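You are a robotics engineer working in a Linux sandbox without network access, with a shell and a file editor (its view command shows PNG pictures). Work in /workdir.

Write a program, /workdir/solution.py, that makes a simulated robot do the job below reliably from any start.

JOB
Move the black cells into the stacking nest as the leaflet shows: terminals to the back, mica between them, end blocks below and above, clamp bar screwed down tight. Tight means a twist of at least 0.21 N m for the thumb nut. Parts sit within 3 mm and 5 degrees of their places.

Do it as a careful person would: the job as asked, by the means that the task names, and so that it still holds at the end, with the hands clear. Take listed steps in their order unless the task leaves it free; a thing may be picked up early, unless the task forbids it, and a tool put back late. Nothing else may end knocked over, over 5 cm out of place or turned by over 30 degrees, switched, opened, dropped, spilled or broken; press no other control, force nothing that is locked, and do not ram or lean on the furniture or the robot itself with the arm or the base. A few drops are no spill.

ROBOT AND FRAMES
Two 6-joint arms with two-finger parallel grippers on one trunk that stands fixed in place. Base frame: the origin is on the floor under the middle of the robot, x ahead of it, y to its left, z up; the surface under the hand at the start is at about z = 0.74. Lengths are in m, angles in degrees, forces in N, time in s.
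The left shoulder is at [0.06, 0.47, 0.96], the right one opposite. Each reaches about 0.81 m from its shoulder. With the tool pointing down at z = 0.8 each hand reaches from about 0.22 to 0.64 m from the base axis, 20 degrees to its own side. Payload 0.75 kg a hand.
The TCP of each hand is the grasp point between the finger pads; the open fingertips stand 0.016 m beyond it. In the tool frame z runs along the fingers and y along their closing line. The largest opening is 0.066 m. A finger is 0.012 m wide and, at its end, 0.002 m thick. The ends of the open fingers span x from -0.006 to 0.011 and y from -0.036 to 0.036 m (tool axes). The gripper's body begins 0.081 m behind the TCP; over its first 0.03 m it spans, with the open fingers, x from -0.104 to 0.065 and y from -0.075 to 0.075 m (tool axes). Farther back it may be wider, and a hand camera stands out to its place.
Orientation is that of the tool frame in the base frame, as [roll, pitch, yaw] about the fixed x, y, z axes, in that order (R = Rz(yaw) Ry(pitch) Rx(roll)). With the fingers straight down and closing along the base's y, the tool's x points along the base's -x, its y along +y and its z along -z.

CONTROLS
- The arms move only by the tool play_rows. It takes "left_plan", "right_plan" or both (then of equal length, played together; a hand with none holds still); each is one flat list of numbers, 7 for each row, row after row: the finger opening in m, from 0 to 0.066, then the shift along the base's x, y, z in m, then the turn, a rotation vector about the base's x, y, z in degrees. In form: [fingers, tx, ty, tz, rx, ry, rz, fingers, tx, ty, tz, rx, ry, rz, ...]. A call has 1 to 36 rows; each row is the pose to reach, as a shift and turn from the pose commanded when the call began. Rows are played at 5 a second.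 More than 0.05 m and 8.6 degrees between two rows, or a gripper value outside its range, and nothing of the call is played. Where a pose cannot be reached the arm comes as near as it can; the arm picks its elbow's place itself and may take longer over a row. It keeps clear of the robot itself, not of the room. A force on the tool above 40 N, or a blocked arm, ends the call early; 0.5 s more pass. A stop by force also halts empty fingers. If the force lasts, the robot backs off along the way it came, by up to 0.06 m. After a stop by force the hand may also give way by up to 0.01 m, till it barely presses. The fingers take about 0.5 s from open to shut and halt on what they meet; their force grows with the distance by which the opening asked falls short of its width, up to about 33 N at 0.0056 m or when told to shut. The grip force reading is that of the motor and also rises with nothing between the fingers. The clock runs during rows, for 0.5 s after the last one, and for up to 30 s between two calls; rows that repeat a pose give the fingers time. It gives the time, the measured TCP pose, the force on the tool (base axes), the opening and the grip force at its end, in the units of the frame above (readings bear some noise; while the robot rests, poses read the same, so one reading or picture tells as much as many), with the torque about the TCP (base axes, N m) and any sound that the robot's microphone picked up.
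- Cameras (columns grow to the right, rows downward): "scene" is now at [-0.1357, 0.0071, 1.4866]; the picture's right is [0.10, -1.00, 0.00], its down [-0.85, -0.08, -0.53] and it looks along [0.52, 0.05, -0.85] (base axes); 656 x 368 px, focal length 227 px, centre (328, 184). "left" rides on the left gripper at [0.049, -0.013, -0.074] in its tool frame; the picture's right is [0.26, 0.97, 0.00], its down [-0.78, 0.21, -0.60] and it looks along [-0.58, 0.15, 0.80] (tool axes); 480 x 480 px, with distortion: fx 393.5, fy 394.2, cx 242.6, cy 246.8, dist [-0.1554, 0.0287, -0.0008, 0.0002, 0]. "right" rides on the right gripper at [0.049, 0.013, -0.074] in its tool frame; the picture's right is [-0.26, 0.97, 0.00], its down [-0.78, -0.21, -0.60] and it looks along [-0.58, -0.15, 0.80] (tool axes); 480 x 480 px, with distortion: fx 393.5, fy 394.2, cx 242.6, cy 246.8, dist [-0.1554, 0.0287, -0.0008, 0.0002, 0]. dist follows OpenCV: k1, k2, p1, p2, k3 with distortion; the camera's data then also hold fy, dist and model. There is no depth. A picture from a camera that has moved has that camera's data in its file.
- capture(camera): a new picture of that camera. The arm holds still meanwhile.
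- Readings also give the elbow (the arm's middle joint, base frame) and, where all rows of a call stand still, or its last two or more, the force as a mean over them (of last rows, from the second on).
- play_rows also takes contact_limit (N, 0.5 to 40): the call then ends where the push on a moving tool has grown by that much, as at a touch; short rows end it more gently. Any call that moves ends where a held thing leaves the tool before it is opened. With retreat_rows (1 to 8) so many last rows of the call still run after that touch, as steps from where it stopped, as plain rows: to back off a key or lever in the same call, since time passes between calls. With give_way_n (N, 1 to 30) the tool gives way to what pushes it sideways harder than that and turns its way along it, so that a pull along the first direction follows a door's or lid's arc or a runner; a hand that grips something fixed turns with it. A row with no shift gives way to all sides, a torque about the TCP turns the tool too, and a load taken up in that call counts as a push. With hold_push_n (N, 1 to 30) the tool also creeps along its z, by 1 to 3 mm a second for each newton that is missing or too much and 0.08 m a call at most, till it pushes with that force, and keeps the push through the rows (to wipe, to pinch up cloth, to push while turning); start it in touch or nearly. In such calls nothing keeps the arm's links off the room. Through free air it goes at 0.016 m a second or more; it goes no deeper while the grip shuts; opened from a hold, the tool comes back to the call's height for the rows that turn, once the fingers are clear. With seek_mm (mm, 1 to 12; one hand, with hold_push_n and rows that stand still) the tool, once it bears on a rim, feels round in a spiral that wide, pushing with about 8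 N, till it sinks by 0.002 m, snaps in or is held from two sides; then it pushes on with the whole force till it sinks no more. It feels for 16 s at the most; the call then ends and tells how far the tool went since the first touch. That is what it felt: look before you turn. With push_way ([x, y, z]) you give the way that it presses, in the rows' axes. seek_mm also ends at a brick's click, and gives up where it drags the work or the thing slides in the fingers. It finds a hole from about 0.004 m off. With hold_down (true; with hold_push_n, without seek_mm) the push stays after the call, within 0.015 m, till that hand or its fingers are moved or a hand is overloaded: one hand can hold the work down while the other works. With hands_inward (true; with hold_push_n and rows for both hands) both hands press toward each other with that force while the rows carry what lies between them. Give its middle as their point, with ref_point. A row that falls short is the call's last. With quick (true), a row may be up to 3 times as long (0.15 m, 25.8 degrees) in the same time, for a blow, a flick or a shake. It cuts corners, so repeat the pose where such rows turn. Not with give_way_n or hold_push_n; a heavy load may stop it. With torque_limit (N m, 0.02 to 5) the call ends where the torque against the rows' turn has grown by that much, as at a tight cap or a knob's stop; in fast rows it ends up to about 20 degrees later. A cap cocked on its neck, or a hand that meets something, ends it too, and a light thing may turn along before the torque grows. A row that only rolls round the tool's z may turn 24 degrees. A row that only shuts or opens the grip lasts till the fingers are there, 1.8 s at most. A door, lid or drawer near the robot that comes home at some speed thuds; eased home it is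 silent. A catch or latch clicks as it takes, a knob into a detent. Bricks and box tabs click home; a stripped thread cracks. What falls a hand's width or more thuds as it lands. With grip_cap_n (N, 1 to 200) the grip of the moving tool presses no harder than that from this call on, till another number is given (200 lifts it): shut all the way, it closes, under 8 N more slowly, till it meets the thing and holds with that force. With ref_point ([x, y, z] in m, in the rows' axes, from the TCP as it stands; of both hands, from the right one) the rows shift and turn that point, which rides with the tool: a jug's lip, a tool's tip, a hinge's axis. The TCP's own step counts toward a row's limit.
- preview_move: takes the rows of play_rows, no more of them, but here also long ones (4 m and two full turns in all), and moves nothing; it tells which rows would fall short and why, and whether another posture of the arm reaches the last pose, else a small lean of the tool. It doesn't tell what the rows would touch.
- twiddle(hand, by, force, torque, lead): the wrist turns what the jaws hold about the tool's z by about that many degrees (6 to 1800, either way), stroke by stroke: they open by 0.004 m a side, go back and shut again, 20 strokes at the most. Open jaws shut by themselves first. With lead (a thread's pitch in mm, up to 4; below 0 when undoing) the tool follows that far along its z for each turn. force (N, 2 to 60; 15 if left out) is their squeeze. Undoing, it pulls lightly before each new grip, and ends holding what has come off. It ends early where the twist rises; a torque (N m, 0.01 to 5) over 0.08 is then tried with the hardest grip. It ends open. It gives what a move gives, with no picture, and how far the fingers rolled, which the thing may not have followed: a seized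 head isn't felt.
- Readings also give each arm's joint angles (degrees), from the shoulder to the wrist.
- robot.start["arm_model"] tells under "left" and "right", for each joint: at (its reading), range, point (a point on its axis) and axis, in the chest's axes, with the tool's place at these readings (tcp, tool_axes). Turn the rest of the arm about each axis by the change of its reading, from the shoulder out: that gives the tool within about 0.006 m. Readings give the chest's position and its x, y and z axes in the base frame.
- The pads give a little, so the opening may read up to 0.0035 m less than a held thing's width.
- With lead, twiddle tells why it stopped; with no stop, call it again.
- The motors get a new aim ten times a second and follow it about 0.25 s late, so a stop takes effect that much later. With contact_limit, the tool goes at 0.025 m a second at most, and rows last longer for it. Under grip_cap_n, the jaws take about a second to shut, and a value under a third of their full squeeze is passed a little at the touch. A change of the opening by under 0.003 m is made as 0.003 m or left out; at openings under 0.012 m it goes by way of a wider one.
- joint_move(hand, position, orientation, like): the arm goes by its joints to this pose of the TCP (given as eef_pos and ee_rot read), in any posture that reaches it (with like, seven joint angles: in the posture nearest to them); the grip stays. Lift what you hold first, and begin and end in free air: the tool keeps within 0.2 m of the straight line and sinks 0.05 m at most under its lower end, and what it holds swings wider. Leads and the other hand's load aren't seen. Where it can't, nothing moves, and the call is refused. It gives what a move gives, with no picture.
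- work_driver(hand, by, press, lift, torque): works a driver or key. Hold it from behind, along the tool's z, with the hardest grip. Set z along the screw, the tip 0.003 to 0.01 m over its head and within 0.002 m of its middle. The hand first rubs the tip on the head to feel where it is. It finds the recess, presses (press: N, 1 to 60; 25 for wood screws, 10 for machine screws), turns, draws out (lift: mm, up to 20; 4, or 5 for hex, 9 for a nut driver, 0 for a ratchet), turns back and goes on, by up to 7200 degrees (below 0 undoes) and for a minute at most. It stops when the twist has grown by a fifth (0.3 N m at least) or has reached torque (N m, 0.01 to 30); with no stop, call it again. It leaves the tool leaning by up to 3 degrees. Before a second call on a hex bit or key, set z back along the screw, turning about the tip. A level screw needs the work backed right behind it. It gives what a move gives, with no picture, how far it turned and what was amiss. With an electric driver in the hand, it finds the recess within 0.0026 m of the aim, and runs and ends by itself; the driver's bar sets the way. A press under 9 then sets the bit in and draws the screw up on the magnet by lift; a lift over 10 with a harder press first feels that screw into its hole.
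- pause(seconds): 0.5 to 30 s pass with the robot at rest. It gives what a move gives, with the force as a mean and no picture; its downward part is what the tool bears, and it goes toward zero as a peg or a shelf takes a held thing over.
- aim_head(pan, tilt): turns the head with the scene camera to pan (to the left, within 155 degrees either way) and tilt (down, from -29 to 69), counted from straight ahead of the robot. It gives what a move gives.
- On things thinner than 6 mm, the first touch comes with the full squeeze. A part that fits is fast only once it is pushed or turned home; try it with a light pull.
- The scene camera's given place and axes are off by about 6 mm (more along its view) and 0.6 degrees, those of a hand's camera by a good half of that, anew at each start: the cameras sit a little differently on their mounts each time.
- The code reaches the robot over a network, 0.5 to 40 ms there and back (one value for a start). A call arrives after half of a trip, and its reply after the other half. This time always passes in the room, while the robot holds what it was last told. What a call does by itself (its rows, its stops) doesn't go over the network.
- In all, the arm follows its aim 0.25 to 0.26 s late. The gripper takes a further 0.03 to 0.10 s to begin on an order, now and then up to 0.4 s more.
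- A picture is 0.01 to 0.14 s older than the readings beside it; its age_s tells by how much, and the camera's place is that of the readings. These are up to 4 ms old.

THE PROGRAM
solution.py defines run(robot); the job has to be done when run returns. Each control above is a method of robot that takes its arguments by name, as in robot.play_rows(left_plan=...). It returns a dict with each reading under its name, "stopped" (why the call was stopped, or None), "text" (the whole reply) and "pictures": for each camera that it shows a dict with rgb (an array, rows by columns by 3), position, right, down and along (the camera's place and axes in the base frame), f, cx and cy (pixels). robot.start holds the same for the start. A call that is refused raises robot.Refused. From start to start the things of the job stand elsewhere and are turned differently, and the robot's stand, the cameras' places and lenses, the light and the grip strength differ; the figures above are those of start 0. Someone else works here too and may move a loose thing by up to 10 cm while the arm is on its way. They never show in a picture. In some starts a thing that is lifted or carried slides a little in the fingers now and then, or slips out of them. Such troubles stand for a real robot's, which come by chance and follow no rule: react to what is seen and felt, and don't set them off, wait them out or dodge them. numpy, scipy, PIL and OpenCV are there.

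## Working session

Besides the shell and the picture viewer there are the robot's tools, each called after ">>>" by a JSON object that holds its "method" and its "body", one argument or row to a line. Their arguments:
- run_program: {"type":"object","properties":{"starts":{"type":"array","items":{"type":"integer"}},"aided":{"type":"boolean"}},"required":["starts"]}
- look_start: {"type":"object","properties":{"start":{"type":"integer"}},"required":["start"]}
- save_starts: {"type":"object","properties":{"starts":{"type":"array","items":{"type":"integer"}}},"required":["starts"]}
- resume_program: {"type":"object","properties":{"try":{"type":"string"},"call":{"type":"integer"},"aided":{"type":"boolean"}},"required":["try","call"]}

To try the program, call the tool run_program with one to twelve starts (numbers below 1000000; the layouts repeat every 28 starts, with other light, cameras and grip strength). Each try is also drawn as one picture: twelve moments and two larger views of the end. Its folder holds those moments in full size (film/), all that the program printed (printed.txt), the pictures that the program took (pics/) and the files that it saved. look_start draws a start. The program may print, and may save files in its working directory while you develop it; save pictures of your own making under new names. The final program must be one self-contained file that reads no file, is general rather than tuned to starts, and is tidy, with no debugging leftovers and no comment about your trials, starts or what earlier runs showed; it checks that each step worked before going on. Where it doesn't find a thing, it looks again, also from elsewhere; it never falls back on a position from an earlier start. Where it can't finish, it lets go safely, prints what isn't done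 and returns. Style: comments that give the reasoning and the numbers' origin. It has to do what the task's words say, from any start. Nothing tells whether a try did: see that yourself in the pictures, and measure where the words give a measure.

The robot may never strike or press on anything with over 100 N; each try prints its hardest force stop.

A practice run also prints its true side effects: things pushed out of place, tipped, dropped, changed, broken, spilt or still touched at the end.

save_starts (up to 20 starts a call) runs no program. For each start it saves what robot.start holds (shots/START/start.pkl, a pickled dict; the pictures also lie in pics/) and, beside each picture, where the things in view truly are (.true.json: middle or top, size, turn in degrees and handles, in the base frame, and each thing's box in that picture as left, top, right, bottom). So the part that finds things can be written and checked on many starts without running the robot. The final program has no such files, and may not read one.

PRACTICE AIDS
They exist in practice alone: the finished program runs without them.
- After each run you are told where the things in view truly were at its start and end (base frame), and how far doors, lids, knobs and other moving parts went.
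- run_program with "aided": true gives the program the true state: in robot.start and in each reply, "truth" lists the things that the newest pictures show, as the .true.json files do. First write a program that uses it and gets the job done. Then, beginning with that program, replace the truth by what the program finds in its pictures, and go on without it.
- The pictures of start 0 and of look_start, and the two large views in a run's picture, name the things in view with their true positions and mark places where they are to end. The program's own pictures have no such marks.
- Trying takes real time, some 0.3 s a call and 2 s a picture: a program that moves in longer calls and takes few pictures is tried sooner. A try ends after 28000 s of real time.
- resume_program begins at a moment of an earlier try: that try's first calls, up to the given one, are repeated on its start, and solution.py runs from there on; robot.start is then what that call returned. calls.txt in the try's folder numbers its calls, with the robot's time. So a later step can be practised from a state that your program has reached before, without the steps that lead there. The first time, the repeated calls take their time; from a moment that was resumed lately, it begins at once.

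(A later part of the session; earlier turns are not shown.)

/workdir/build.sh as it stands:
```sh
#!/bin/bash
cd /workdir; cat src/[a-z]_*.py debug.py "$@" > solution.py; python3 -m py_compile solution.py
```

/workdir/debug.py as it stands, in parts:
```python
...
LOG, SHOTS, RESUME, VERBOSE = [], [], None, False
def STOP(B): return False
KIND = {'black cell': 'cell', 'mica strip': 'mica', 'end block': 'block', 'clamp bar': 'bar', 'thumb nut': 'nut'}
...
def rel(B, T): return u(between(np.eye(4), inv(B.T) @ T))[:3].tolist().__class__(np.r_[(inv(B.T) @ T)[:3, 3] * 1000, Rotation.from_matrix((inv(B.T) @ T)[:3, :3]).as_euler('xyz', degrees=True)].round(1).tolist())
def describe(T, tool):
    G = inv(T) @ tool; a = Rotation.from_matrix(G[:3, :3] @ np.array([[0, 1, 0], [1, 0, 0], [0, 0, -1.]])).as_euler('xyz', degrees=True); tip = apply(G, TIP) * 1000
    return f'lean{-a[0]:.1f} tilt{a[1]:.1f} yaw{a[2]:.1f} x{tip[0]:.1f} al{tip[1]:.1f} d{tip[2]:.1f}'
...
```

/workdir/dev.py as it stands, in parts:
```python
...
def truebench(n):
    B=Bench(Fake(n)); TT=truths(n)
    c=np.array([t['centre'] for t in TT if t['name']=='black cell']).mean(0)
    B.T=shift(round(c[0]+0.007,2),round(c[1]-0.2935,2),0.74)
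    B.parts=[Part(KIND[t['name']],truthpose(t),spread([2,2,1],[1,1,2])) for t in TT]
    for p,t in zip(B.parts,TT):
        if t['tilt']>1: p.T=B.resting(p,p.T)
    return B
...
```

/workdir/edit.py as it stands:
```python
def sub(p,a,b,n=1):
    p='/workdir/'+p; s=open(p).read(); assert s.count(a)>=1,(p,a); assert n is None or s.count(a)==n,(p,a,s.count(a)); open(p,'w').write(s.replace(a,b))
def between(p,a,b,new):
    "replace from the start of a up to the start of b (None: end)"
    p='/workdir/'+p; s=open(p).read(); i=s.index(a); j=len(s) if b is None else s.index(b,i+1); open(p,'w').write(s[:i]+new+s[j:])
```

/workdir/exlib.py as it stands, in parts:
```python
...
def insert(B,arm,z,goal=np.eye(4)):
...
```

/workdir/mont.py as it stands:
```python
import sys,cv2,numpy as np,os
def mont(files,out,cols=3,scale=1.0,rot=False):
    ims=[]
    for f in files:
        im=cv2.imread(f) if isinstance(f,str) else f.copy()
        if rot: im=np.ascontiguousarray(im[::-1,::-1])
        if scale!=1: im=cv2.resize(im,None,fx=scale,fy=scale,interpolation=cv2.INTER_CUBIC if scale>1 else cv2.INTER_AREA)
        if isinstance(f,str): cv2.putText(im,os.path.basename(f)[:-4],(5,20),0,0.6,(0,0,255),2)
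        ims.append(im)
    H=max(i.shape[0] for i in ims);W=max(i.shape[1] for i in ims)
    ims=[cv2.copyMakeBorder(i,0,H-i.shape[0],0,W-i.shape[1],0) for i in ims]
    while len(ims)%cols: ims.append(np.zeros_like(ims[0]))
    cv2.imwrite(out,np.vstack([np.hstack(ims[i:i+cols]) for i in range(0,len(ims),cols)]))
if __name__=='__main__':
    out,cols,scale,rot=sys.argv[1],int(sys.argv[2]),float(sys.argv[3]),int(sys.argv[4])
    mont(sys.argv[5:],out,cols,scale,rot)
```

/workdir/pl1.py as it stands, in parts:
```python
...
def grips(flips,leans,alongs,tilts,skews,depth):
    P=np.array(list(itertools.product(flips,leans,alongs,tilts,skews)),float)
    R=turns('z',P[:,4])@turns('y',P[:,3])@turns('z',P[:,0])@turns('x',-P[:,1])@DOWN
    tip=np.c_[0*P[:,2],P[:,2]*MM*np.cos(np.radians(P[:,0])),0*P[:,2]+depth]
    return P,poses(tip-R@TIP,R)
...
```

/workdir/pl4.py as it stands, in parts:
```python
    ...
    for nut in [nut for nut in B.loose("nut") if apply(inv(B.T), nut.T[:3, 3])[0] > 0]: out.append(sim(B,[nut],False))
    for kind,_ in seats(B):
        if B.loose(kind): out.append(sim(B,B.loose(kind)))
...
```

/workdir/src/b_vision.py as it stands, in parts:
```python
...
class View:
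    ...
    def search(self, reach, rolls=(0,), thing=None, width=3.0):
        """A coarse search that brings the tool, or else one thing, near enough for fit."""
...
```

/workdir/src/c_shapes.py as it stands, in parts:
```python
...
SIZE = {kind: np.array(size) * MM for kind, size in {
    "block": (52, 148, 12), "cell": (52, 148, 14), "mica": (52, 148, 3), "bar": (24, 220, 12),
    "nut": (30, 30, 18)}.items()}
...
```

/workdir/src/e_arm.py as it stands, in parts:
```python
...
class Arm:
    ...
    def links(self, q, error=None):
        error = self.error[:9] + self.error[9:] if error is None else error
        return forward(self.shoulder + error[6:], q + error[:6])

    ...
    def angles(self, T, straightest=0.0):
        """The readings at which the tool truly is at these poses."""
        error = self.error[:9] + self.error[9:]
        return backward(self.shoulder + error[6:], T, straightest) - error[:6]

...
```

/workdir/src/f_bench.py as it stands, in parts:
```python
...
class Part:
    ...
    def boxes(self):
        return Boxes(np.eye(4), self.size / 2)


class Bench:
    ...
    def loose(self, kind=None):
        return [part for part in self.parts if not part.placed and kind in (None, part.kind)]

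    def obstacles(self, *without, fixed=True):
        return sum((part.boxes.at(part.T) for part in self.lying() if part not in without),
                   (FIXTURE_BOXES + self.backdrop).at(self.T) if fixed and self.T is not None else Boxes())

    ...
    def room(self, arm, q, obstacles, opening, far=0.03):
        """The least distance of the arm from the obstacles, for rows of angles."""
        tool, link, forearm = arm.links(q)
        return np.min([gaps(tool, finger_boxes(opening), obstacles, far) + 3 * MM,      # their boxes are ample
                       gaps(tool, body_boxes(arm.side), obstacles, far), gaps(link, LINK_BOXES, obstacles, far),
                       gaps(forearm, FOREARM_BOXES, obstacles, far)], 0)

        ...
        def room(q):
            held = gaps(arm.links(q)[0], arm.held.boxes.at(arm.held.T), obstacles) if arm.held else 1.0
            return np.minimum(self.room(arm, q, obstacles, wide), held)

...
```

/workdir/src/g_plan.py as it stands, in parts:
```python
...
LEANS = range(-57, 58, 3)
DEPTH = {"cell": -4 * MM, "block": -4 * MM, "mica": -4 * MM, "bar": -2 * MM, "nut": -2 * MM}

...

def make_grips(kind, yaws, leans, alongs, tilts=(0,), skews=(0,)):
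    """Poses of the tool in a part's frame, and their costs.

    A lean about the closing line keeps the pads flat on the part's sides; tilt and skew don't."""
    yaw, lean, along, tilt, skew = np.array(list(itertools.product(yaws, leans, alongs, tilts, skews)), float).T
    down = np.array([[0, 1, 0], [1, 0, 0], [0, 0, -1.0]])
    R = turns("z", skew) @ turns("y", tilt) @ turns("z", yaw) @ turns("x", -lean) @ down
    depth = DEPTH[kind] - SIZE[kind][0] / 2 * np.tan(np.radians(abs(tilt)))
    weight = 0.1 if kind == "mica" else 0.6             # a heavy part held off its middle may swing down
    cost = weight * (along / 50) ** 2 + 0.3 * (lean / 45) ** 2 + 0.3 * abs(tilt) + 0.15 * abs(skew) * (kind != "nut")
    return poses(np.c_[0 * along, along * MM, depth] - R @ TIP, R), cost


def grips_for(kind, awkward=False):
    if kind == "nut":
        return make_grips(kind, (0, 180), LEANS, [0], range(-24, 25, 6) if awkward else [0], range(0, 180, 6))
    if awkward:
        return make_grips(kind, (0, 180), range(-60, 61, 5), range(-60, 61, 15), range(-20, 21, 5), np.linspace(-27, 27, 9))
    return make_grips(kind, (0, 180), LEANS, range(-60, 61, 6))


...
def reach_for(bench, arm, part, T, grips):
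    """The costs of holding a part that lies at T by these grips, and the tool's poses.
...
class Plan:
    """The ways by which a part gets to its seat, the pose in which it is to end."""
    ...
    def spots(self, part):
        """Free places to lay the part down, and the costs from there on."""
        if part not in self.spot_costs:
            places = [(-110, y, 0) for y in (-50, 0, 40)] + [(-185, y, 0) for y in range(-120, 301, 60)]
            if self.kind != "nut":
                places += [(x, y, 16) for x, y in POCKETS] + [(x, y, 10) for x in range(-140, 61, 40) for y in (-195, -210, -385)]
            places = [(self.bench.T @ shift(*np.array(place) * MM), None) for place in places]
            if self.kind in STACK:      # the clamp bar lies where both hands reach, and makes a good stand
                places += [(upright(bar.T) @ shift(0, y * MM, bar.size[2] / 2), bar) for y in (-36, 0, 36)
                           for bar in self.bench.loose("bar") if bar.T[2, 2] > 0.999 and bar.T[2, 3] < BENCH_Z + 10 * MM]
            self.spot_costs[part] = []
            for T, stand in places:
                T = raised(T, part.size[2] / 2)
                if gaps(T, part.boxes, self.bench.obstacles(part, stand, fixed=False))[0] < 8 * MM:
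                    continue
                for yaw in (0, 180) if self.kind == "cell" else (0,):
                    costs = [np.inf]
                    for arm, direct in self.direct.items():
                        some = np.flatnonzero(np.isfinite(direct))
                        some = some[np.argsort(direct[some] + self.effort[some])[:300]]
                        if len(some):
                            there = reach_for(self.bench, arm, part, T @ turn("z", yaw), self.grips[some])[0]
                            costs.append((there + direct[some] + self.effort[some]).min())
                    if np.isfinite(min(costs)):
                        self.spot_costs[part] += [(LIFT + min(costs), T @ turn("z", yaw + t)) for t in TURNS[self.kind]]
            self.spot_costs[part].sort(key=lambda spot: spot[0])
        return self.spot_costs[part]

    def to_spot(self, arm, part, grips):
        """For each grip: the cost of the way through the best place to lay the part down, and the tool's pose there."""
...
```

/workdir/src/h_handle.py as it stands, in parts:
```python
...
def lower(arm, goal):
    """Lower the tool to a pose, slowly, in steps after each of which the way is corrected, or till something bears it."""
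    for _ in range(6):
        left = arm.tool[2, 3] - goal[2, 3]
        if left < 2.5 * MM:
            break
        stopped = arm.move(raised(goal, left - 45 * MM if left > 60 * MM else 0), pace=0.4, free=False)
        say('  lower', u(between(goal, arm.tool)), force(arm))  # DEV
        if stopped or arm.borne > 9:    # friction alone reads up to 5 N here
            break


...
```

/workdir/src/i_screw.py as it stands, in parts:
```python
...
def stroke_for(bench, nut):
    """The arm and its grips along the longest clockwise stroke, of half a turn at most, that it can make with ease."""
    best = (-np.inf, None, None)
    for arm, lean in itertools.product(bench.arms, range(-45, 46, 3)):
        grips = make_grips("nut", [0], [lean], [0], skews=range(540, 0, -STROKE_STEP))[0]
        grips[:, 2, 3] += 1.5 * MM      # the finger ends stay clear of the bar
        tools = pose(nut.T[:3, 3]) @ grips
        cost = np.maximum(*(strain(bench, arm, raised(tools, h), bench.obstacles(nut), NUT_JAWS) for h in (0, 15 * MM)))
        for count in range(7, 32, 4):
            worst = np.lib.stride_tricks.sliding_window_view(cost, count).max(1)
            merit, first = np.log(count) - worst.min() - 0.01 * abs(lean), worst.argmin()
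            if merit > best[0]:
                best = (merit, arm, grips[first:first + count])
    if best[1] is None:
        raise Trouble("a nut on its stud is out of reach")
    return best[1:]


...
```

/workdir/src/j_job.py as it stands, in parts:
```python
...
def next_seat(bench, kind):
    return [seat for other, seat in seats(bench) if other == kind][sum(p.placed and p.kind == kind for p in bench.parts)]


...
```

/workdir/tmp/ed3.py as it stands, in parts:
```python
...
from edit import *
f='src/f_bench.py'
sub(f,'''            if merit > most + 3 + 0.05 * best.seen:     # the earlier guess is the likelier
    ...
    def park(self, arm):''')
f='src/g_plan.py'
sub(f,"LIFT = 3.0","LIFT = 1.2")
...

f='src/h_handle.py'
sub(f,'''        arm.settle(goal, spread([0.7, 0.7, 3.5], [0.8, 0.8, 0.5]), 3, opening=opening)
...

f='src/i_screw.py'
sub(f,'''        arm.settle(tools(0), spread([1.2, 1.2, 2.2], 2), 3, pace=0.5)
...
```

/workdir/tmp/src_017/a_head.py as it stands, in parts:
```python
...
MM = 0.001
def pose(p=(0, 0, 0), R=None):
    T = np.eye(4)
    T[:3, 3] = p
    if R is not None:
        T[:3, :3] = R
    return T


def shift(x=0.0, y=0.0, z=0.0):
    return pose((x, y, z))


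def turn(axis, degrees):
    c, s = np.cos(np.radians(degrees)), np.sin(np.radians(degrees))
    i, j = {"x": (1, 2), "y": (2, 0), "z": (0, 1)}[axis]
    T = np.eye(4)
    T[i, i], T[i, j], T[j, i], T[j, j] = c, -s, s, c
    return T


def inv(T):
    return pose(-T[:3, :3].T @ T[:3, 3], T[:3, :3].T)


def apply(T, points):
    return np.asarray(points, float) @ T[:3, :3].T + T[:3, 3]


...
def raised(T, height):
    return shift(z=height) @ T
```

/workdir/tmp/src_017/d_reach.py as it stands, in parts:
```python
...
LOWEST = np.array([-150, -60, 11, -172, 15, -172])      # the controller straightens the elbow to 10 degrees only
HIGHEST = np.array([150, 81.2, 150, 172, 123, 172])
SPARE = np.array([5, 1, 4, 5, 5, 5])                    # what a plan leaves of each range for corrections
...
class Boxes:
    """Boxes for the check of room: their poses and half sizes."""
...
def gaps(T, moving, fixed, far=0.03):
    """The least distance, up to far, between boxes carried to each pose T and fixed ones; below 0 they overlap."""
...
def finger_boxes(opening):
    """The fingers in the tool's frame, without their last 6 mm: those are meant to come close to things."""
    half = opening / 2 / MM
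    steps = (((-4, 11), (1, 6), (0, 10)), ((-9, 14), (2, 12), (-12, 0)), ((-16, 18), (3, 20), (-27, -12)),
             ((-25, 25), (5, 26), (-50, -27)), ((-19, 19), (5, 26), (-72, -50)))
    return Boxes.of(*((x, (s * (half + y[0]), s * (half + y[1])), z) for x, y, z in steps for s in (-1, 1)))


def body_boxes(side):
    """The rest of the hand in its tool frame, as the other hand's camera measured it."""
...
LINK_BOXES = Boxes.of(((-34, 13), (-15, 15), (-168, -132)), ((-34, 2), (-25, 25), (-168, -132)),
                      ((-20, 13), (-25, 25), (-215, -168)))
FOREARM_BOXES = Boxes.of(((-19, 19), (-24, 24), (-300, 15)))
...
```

```bash
cd /workdir; cat > tmp/ed4.py <<'E'
import sys; sys.path.insert(0,'/workdir')
from edit import *
sub('src/f_bench.py','''        return Boxes(np.eye(4), self.size / 2)
''','''        if self.kind == "nut":          # four strips make an octagon
            return Boxes([turn("z", yaw) for yaw in (0, 45, 90, 135)], [self.size * (0.5, 0.2, 0.5)] * 4)
        return Boxes(np.eye(4), self.size / 2)
''')
f='src/g_plan.py'
sub(f,"for y in (-36, 0, 36)","for y in (-80, -40, 0, 36)")
sub(f,"fixed=False))[0] < 8 * MM:","fixed=False))[0] < 7 * MM:")
sub(f,"for y in range(-120, 301, 60)]","for y in range(-120, 301, 30)]")
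sub('src/h_handle.py',"arm.borne > 9:    # friction alone reads up to 5 N here","arm.borne > 13:   # the joints' friction reads up to 5 N here, rubbing on the guides as much again")
E
python3 tmp/ed4.py; (python3 pl4.py 0 2 4 6 8 11 14 16 18 20 22 24 > tmp/p1.txt &  python3 pl4.py 5 7 9 13 15 17 19 21 23 25 27 > tmp/p2.txt; wait); cat tmp/p1.txt tmp/p2.txt | python3 -c "
import sys,re
for l in sys.stdin:
    a=l.strip().split(' | '); h=a[0].split(' ',8); first=h[8]; items=[first]+a[1:]
    print(*h[:8],' | '.join(f'{i}:'+x for i,x in enumerate(items) if 'NO' in x or float(re.search(r'\[(.*?)\]',x)[1])>2.9 or x.startswith('N') and '>' in x))"
```

```text
Still running in the background as job /tmp/bash_jobs.1000/ff979641aa3a (pid 4721).
```

```bash
cat /tmp/bash_jobs.1000/ff979641aa3a/stdout /tmp/bash_jobs.1000/ff979641aa3a/stderr
```

```text
== 0 [0.48, 0.05] legs 20 t 31 0:B[3.5] rL-6a18 >-107,0,18 lL24a36 c0.8
== 2 [0.48, 0.05] legs 19 t 64 0:B[3.5] rL-0a-0 >-185,-90,11 lL27a-42 c0.4 | 2:M[3.6] rL-0a-0 >-185,-90,7 lL21a42 drop5 | 4:M[3.0] rL-0a0 >-185,-120,7 lL-0a24 c0.6 tilt4
== 4 [0.48, 0.05] legs 20 t 37 0:B[3.4] rL-9a-0 >-107,0,18 lL27a-42 c0.4
== 6 [0.48, 0.1] legs 20 t 33 
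== 8 [0.48, 0.05] legs 20 t 38 0:B[3.4] rL9a-0 >-107,0,18 lL27a-42 c0.4 | 12:B[5.7] rL-45a15k-27 room5 drop4
== 11 [0.43, 0.1] legs 21 t 31 0:N[0.1] lL-27a-0k-60 >-110,0,9
== 14 [0.53, -0.0] legs 17 t 114 0:B[6.9] rL36a48 c4.6 drop6 tilt12 | 1:C[6.1] lL36a-48 c4.1 drop6 tilt12 | 2:M[4.5] rL36a48 c3.0 drop9 tilt12 | 3:C[6.1] lL36a-48 c4.1 drop6 tilt12 | 4:M[4.0] rL15a-24 c3.9 drop16 tilt12 | 5:C[3.8] lL21a18 c3.7 drop12 tilt8
== 16 [0.43, 0.1] legs 20 t 31 
== 18 [0.48, 0.05] legs 19 t 52 0:B[3.7] rL-6a6 >-102,-2,18 lL27a42 room6 c0.4 | 12:B[4.4] rL-40a15k-20 drop4
== 20 [0.43, 0.1] legs 21 t 32 0:N[0.0] lL-9a-0k84 >-185,-120,9 | 13:B[6.1] rL-45a15k-27 room3 c0.3
== 22 [0.48, 0.05] legs 21 t 32 0:N[2.0] rL42a-0k-48 room6 >-185,-90,9 | 1:B[3.4] rL-9a-0 >-107,0,18 lL27a-42 c0.4
== 24 [0.53, -0.0] legs 17 t 109 0:B[6.9] rL36a-48 c5.0 drop12 tilt-12 | 1:C[6.1] lL36a-48 c4.2 drop6 tilt12 | 2:M[4.5] rL36a-48 c3.0 drop12 tilt-12 | 3:C[6.1] lL36a-48 c4.2 drop6 tilt12 | 4:M[3.7] rL-20a15k-7 c2.5 drop11 tilt12 | 5:C[3.8] lL21a18 c3.7 drop12 tilt8
== 5 [0.48, 0.05] legs 20 t 33 0:B[3.4] rL-5a0 >-112,-5,18 lL27a-42 c0.4
== 7 [0.43, 0.1] legs 20 t 29 
== 9 [0.48, 0.15] legs 22 t 29 
== 13 [0.43, 0.1] legs 20 t 33 12:B[4.7] rL-45a15k-20 room4 drop4
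== 15 [0.48, 0.05] legs 21 t 36 0:N[1.4] lL33a-0k54 >-185,0,9 | 1:B[3.4] rL-5a-0 >-108,-8,18 lL27a42 c0.4 | 13:B[8.2] rL-40a-15t-5k-27 room5 drop4
== 17 [0.53, -0.0] legs 16 t 132 0:N NO WAY | 1:B[6.9] rL36a48 c5.0 drop12 tilt12 | 2:C[6.1] lL36a-48 c4.1 drop6 tilt12 | 3:M[4.5] rL36a-48 c3.0 drop9 tilt-12 | 4:C[6.1] lL36a-48 c4.1 drop6 tilt12 | 5:M[3.7] rL-20a15k-7 c2.5 drop11 tilt12 | 6:C[5.1] lL20a15k7 c4.0 drop16 tilt8 | 8:C[3.4] lL-18a6 c3.3 drop6 tilt12
== 19 [0.43, 0.1] legs 21 t 32 0:N[0.0] lL-6a0k72 >-185,-120,9
== 21 [0.48, 0.05] legs 20 t 36 0:B[3.5] rL-6a-12 >-105,7,18 lL27a-42 c0.4
== 23 [0.43, -0.1] legs 23 t 55 0:N[0.0] rL-15a0k6 >-110,-50,9 | 1:N[0.0] rL-15a0k-78 >-185,-60,9 | 5:C[3.3] lL-0a-0 >-185,210,7 rL3a-30
== 25 [0.43, -0.1] legs 21 t 34 
== 27 [0.48, 0.15] legs 21 t 24 10:M[5.7] rL40a-60k-14 room5 >-140,-210,12 lL-3a6
```

```bash
cd /workdir; cat > t8.py <<'E'
from dev import *
B=truebench(17); print(B.T[:3,3]); nut=[p for p in B.loose('nut') if rel(B,p.T)[0]>0][0]
print([(p.kind,rel(B,p.T)) for p in B.parts if p.kind in('nut',) or abs(rel(B,p.T)[1]+200)<60])
P=Plan(B,'nut',next_seat(B,'nut')); print({a.name:P.direct[a].min() for a in B.arms})
print([(round(c,1),rel(B,T)[:2]) for c,T in P.spots(nut)[::24]])
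for arm in B.arms:
  for awk in (False,True):
    g,e=grips_for('nut',awk); c,t=reach_for(B,arm,nut,nut.T,g); i=np.argsort(c+e)[:3]
    print(arm.name,awk,np.isfinite(c).sum(),[(round(c[k]+e[k],1),describe(B.T@shift(*apply(inv(B.T),nut.T[:3,3])),t[k]),arm.angles(t[k])[0].round(),round(B.room(arm,arm.angles(t[k]),B.obstacles(nut),0.046)[0]*1000,1)) for k in i if np.isfinite(c[k])])
    if np.isfinite(c).any(): print(P.to_spot(arm,nut,g[i])[0])
E
python3 t8.py
```

```text
[ 0.5 -0.   0.7]
[('block', [-154.0, -217.0, 16.0, 0.0, 0.0, 10.0]), ('mica', [-52.0, -211.0, 11.5, 0.0, 0.0, 5.0]), ('mica', [30.0, -210.0, 11.5, 0.0, 0.0, 0.0]), ('block', [107.0, -208.0, 16.0, 0.0, 0.0, -3.0]), ('nut', [110.0, -76.0, 9.0, 0.0, 0.0, -117.0]), ('nut', [-175.0, 178.0, 9.0, 0.0, 0.0, 162.0])]
{'left': np.float64(0.0), 'right': np.float64(0.0)}
[(np.float64(1.2), [-185.0, -60.0]), (np.float64(1.2), [-185.0, -30.0]), (np.float64(1.2), [-185.0, 30.0]), (np.float64(1.2), [-185.0, 60.0]), (np.float64(1.2), [-185.0, -90.0]), (np.float64(1.2), [-185.0, 0.0]), (np.float64(1.2), [-185.0, 90.0]), (np.float64(1.2), [-185.0, 120.0]), (np.float64(1.2), [-185.0, 240.0]), (np.float64(1.2), [-185.0, 270.0]), (np.float64(1.2), [-185.0, 300.0]), (np.float64(1.3), [-185.0, -120.0])]
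left False 0 []
left True 0 []
right False 0 []
right True 0 []
```

```bash
cd /workdir; cat > t8.py <<'E'
from dev import *
for n in (17,22,26,15):
  B=truebench(n); nut=[p for p in B.loose('nut') if rel(B,p.T)[0]>0][0]; nut.T=pose(nut.T[:3,3]); print(n,B.T[:3,3].tolist(),nut.T[:3,3].tolist())
  ob=B.obstacles(nut)
  for arm in B.arms:
   for tilts in ([0],[-12,-6,6,12],[-24,-18,18,24],[-36,-30,30,36]):
    g,e=make_grips('nut',(0,180),range(-69,70,3),[0],tilts,range(0,180,6)); t=raised(nut.T@g,3*MM); q=arm.angles(t)
    ok=np.flatnonzero(((q>LOWEST+SPARE)&(q<HIGHEST-SPARE)).all(1))
    if not len(ok): continue
    r=np.concatenate([B.room(arm,q[c],ob,0.046,far=0.012) for c in np.array_split(ok,len(ok)//1000+1)]); k=ok[r.argmax()]
    tool,link,fore=arm.links(q[k])
    print('  ',arm.name,tilts,len(ok),round(r.max()*1000,1),describe(nut.T,t[k]),q[k].round(),[round(float(gaps(T,bx,ob)[0])*1000) for T,bx in((tool,finger_boxes(0.046)),(tool,body_boxes(arm.side)),(link,LINK_BOXES),(fore,FOREARM_BOXES))])
E
python3 t8.py
```

```text
17 [0.53, -0.0, 0.74] [0.64, -0.076, 0.749]
   right [0] 187 5.6 lean45.0 tilt0.0 yaw156.0 x-0.0 al-0.0 d1.0 [ 26.  79.  32.  45.  40. -68.] [3, 6, 30, 30]
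   right [-12, -6, 6, 12] 733 -0.4 lean45.0 tilt-6.0 yaw150.0 x-0.0 al0.0 d-0.6 [ 26.  80.  32.  45.  40. -60.] [-3, 2, 30, 30]
   right [-24, -18, 18, 24] 789 -2.1 lean30.0 tilt-18.0 yaw102.0 x-0.0 al-0.0 d-3.9 [33. 78. 31.  7. 37. 21.] [-5, -2, 21, 24]
   right [-36, -30, 30, 36] 1066 -6.8 lean-12.0 tilt-30.0 yaw18.0 x-0.0 al0.0 d-7.7 [32. 80. 28.  7. 41. 97.] [-10, 7, 23, 25]
22 [0.48, 0.05, 0.74] [0.575, -0.048, 0.749]
   left [0] 22 -14.4 lean51.0 tilt0.0 yaw30.0 x-0.0 al0.0 d1.0 [-41.  80.  36. -44.  21.  55.] [-17, -10, -9, -12]
   left [-12, -6, 6, 12] 77 -14.7 lean54.0 tilt-12.0 yaw18.0 x0.0 al0.0 d-2.2 [-40.  80.  37. -64.  22.  91.] [-17, -13, -14, -15]
   left [-24, -18, 18, 24] 28 -17.3 lean-42.0 tilt18.0 yaw-156.0 x0.0 al0.0 d-3.9 [ -44.   80.   34.   -5.   21. -148.] [-20, -15, 12, 1]
   left [-36, -30, 30, 36] 3 -25.8 lean-36.0 tilt-30.0 yaw-102.0 x0.0 al-0.0 d-7.7 [-45.  80.  34.  -3.  20. 139.] [-17, -26, 11, -1]
   right [0] 392 5.0 lean33.0 tilt0.0 yaw174.0 x-0.0 al0.0 d1.0 [ 32.  80.  26.  31.  57. -66.] [2, 13, 30, 30]
   right [-12, -6, 6, 12] 1640 5.5 lean36.0 tilt-6.0 yaw168.0 x-0.0 al0.0 d-0.6 [ 30.  80.  27.  36.  56. -62.] [3, 18, 30, 30]
   right [-24, -18, 18, 24] 2005 3.1 lean12.0 tilt-18.0 yaw84.0 x-0.0 al0.0 d-3.9 [38. 79. 25.  5. 55. 43.] [0, 6, 30, 30]
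   right [-36, -30, 30, 36] 2102 -5.2 lean-0.0 tilt30.0 yaw-102.0 x0.0 al-0.0 d-7.7 [  33.   78.   31.   27.   52. -148.] [-8, 6, 30, 30]
26 [0.53, 0.1, 0.74] [0.649, 0.123, 0.749]
   left [0] 288 12.0 lean30.0 tilt0.0 yaw84.0 x0.0 al0.0 d1.0 [-35.  79.  26.  18.  50. -38.] [11, 15, 13, 30]
   left [-12, -6, 6, 12] 1166 9.8 lean30.0 tilt-6.0 yaw72.0 x-0.0 al0.0 d-0.6 [-35.  79.  28.  18.  47. -24.] [7, 13, 11, 28]
   left [-24, -18, 18, 24] 1341 1.8 lean21.0 tilt18.0 yaw96.0 x0.0 al-0.0 d-3.9 [-30.  78.  28.  -2.  46. -38.] [-1, 12, 3, 18]
   left [-36, -30, 30, 36] 1661 -5.2 lean-0.0 tilt30.0 yaw168.0 x-0.0 al-0.0 d-7.7 [ -34.   77.   32.   15.   43. -120.] [-8, -3, -1, 15]
15 [0.48, 0.05, 0.74] [0.59, 0.022, 0.749]
   left [0] 225 8.4 lean33.0 tilt0.0 yaw36.0 x-0.0 al-0.0 d1.0 [-38.  78.  30. -14.  41.  24.] [5, 12, 11, 16]
   left [-12, -6, 6, 12] 899 9.4 lean33.0 tilt6.0 yaw36.0 x-0.0 al-0.0 d-0.6 [-36.  80.  26. -21.  46.  27.] [6, 11, 17, 17]
   left [-24, -18, 18, 24] 996 1.4 lean24.0 tilt18.0 yaw84.0 x-0.0 al0.0 d-3.9 [-40.  80.  26.  -1.  45. -37.] [-2, 8, 16, 18]
   left [-36, -30, 30, 36] 1363 -5.2 lean-0.0 tilt30.0 yaw150.0 x-0.0 al0.0 d-7.7 [ -42.   79.   28.    8.   44. -106.] [-8, 5, 17, 19]
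   right [0] 66 -12.4 lean42.0 tilt0.0 yaw138.0 x-0.0 al0.0 d1.0 [ 42.  80.  30.   9.  28. -13.] [3, -12, -4, 6]
   right [-12, -6, 6, 12] 239 -9.7 lean42.0 tilt-6.0 yaw132.0 x-0.0 al0.0 d-0.6 [41. 80. 31. 10. 28. -6.] [5, -10, -2, 7]
   right [-24, -18, 18, 24] 217 -9.1 lean42.0 tilt-18.0 yaw126.0 x-0.0 al0.0 d-3.9 [40. 80. 33. 26. 26. -8.] [-4, -9, 13, 17]
   right [-36, -30, 30, 36] 198 -9.7 lean33.0 tilt-30.0 yaw96.0 x-0.0 al0.0 d-7.7 [42. 79. 33.  2. 24. 44.] [-12, -6, -10, 0]
```

```bash
cd /workdir; cat > tmp/ed5.py <<'E'
import sys; sys.path.insert(0,'/workdir')
from edit import *
f='src/g_plan.py'
sub(f,'"bar": -2 * MM, "nut": -2 * MM}','"bar": -2 * MM, "nut": 0.0}   # of the finger ends')
sub(f,"tilts=(0,), skews=(0,)):","tilts=(0,), skews=(0,), rises=(0,)):")
sub(f,"yaw, lean, along, tilt, skew = np.array(list(itertools.product(yaws, leans, alongs, tilts, skews)), float).T","yaw, lean, along, tilt, skew, rise = np.array(list(itertools.product(yaws, leans, alongs, tilts, skews, rises)), float).T")
sub(f,"depth = DEPTH[kind] - SIZE","depth = DEPTH[kind] + rise * MM - SIZE")
sub(f,'''        return make_grips(kind, (0, 180), LEANS, [0], range(-24, 25, 6) if awkward else [0], range(0, 180, 6))
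''','''        if awkward:
            return make_grips(kind, (0, 180), LEANS, [0], (-8, -4, 0, 4, 8), range(0, 180, 4), (0, 3.5))
        return make_grips(kind, (0, 180), LEANS, [0], [0], range(0, 180, 6))
''')
sub('src/i_screw.py',"        grips[:, 2, 3] += 1.5 * MM      # the finger ends stay clear of the bar\n","")
E
python3 tmp/ed5.py; sed -i 's/^    for kind,_ in seats(B):/    for kind,_ in seats(B) if not os.environ.get("NUT") else []:/' pl4.py; NUT=1 python3 pl4.py 3 10 11 12 15 17 19 20 22 23 26; ./build.sh
```

```text
== 3 [0.48, 0.05] legs 1 t 1 N[0.5] lL18a0k36 room7 >-185,-90,9
== 10 [0.48, -0.15] legs 1 t 1 N[0.0] rL-15a0k-42 >-185,-120,9
== 11 [0.43, 0.1] legs 1 t 1 N[0.1] lL-27a-0k-60 >-110,0,9
== 12 [0.48, 0.15] legs 2 t 2 N[0.1] lL21a0k-18 >-110,-50,9 | N[0.0] lL-9a0k-72 >-110,40,9
== 15 [0.48, 0.05] legs 1 t 1 N[1.3] lL-36a0k36 room6 >-185,0,9
== 17 [0.53, -0.0] legs 1 t 2 N[2.5] rL48a0k-88 room5 >-185,-60,9
== 19 [0.43, 0.1] legs 1 t 1 N[0.0] lL-6a0k72 >-185,-120,9
== 20 [0.43, 0.1] legs 1 t 1 N[0.0] lL-9a-0k84 >-185,-120,9
== 22 [0.48, 0.05] legs 1 t 1 N[2.0] rL42a-0k-48 room6 >-185,-90,9
== 23 [0.43, -0.1] legs 2 t 3 N[0.0] rL-15a0 >-110,-50,9 | N[0.0] rL-15a0k-78 >-110,40,9
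== 26 [0.53, 0.1] legs 1 t 1 N[0.8] lL-30a-0k42 room5 >-185,-120,9
```

```bash
cd /workdir; python3 - <<'E'
from edit import *
sub('src/g_plan.py',"fixed=False))[0] < 7 * MM:",'fixed=False))[0] < (22 if self.kind == "nut" else 7) * MM:')
sub('debug.py',"def STOP(B): return False","def STOP(B): return max(a.reply['t'] for a in B.arms) > 2300")
E
NUT=1 python3 pl4.py 11 12 23 17; ./build.sh
```

```text
== 11 [0.43, 0.1] legs 1 t 1 N[0.1] lL-27a-0k-60 >-185,-90,9
== 12 [0.48, 0.15] legs 2 t 1 N[0.1] lL21a0k-18 >-185,150,9 | N[0.0] lL-9a0k-72 >-185,210,9
== 23 [0.43, -0.1] legs 2 t 2 N[0.0] rL-15a0 >-185,150,9 | N[0.0] rL-15a0k-78 >-185,210,9
== 17 [0.53, -0.0] legs 1 t 2 N[2.5] rL48a0k-88 room5 >-185,-60,9
```

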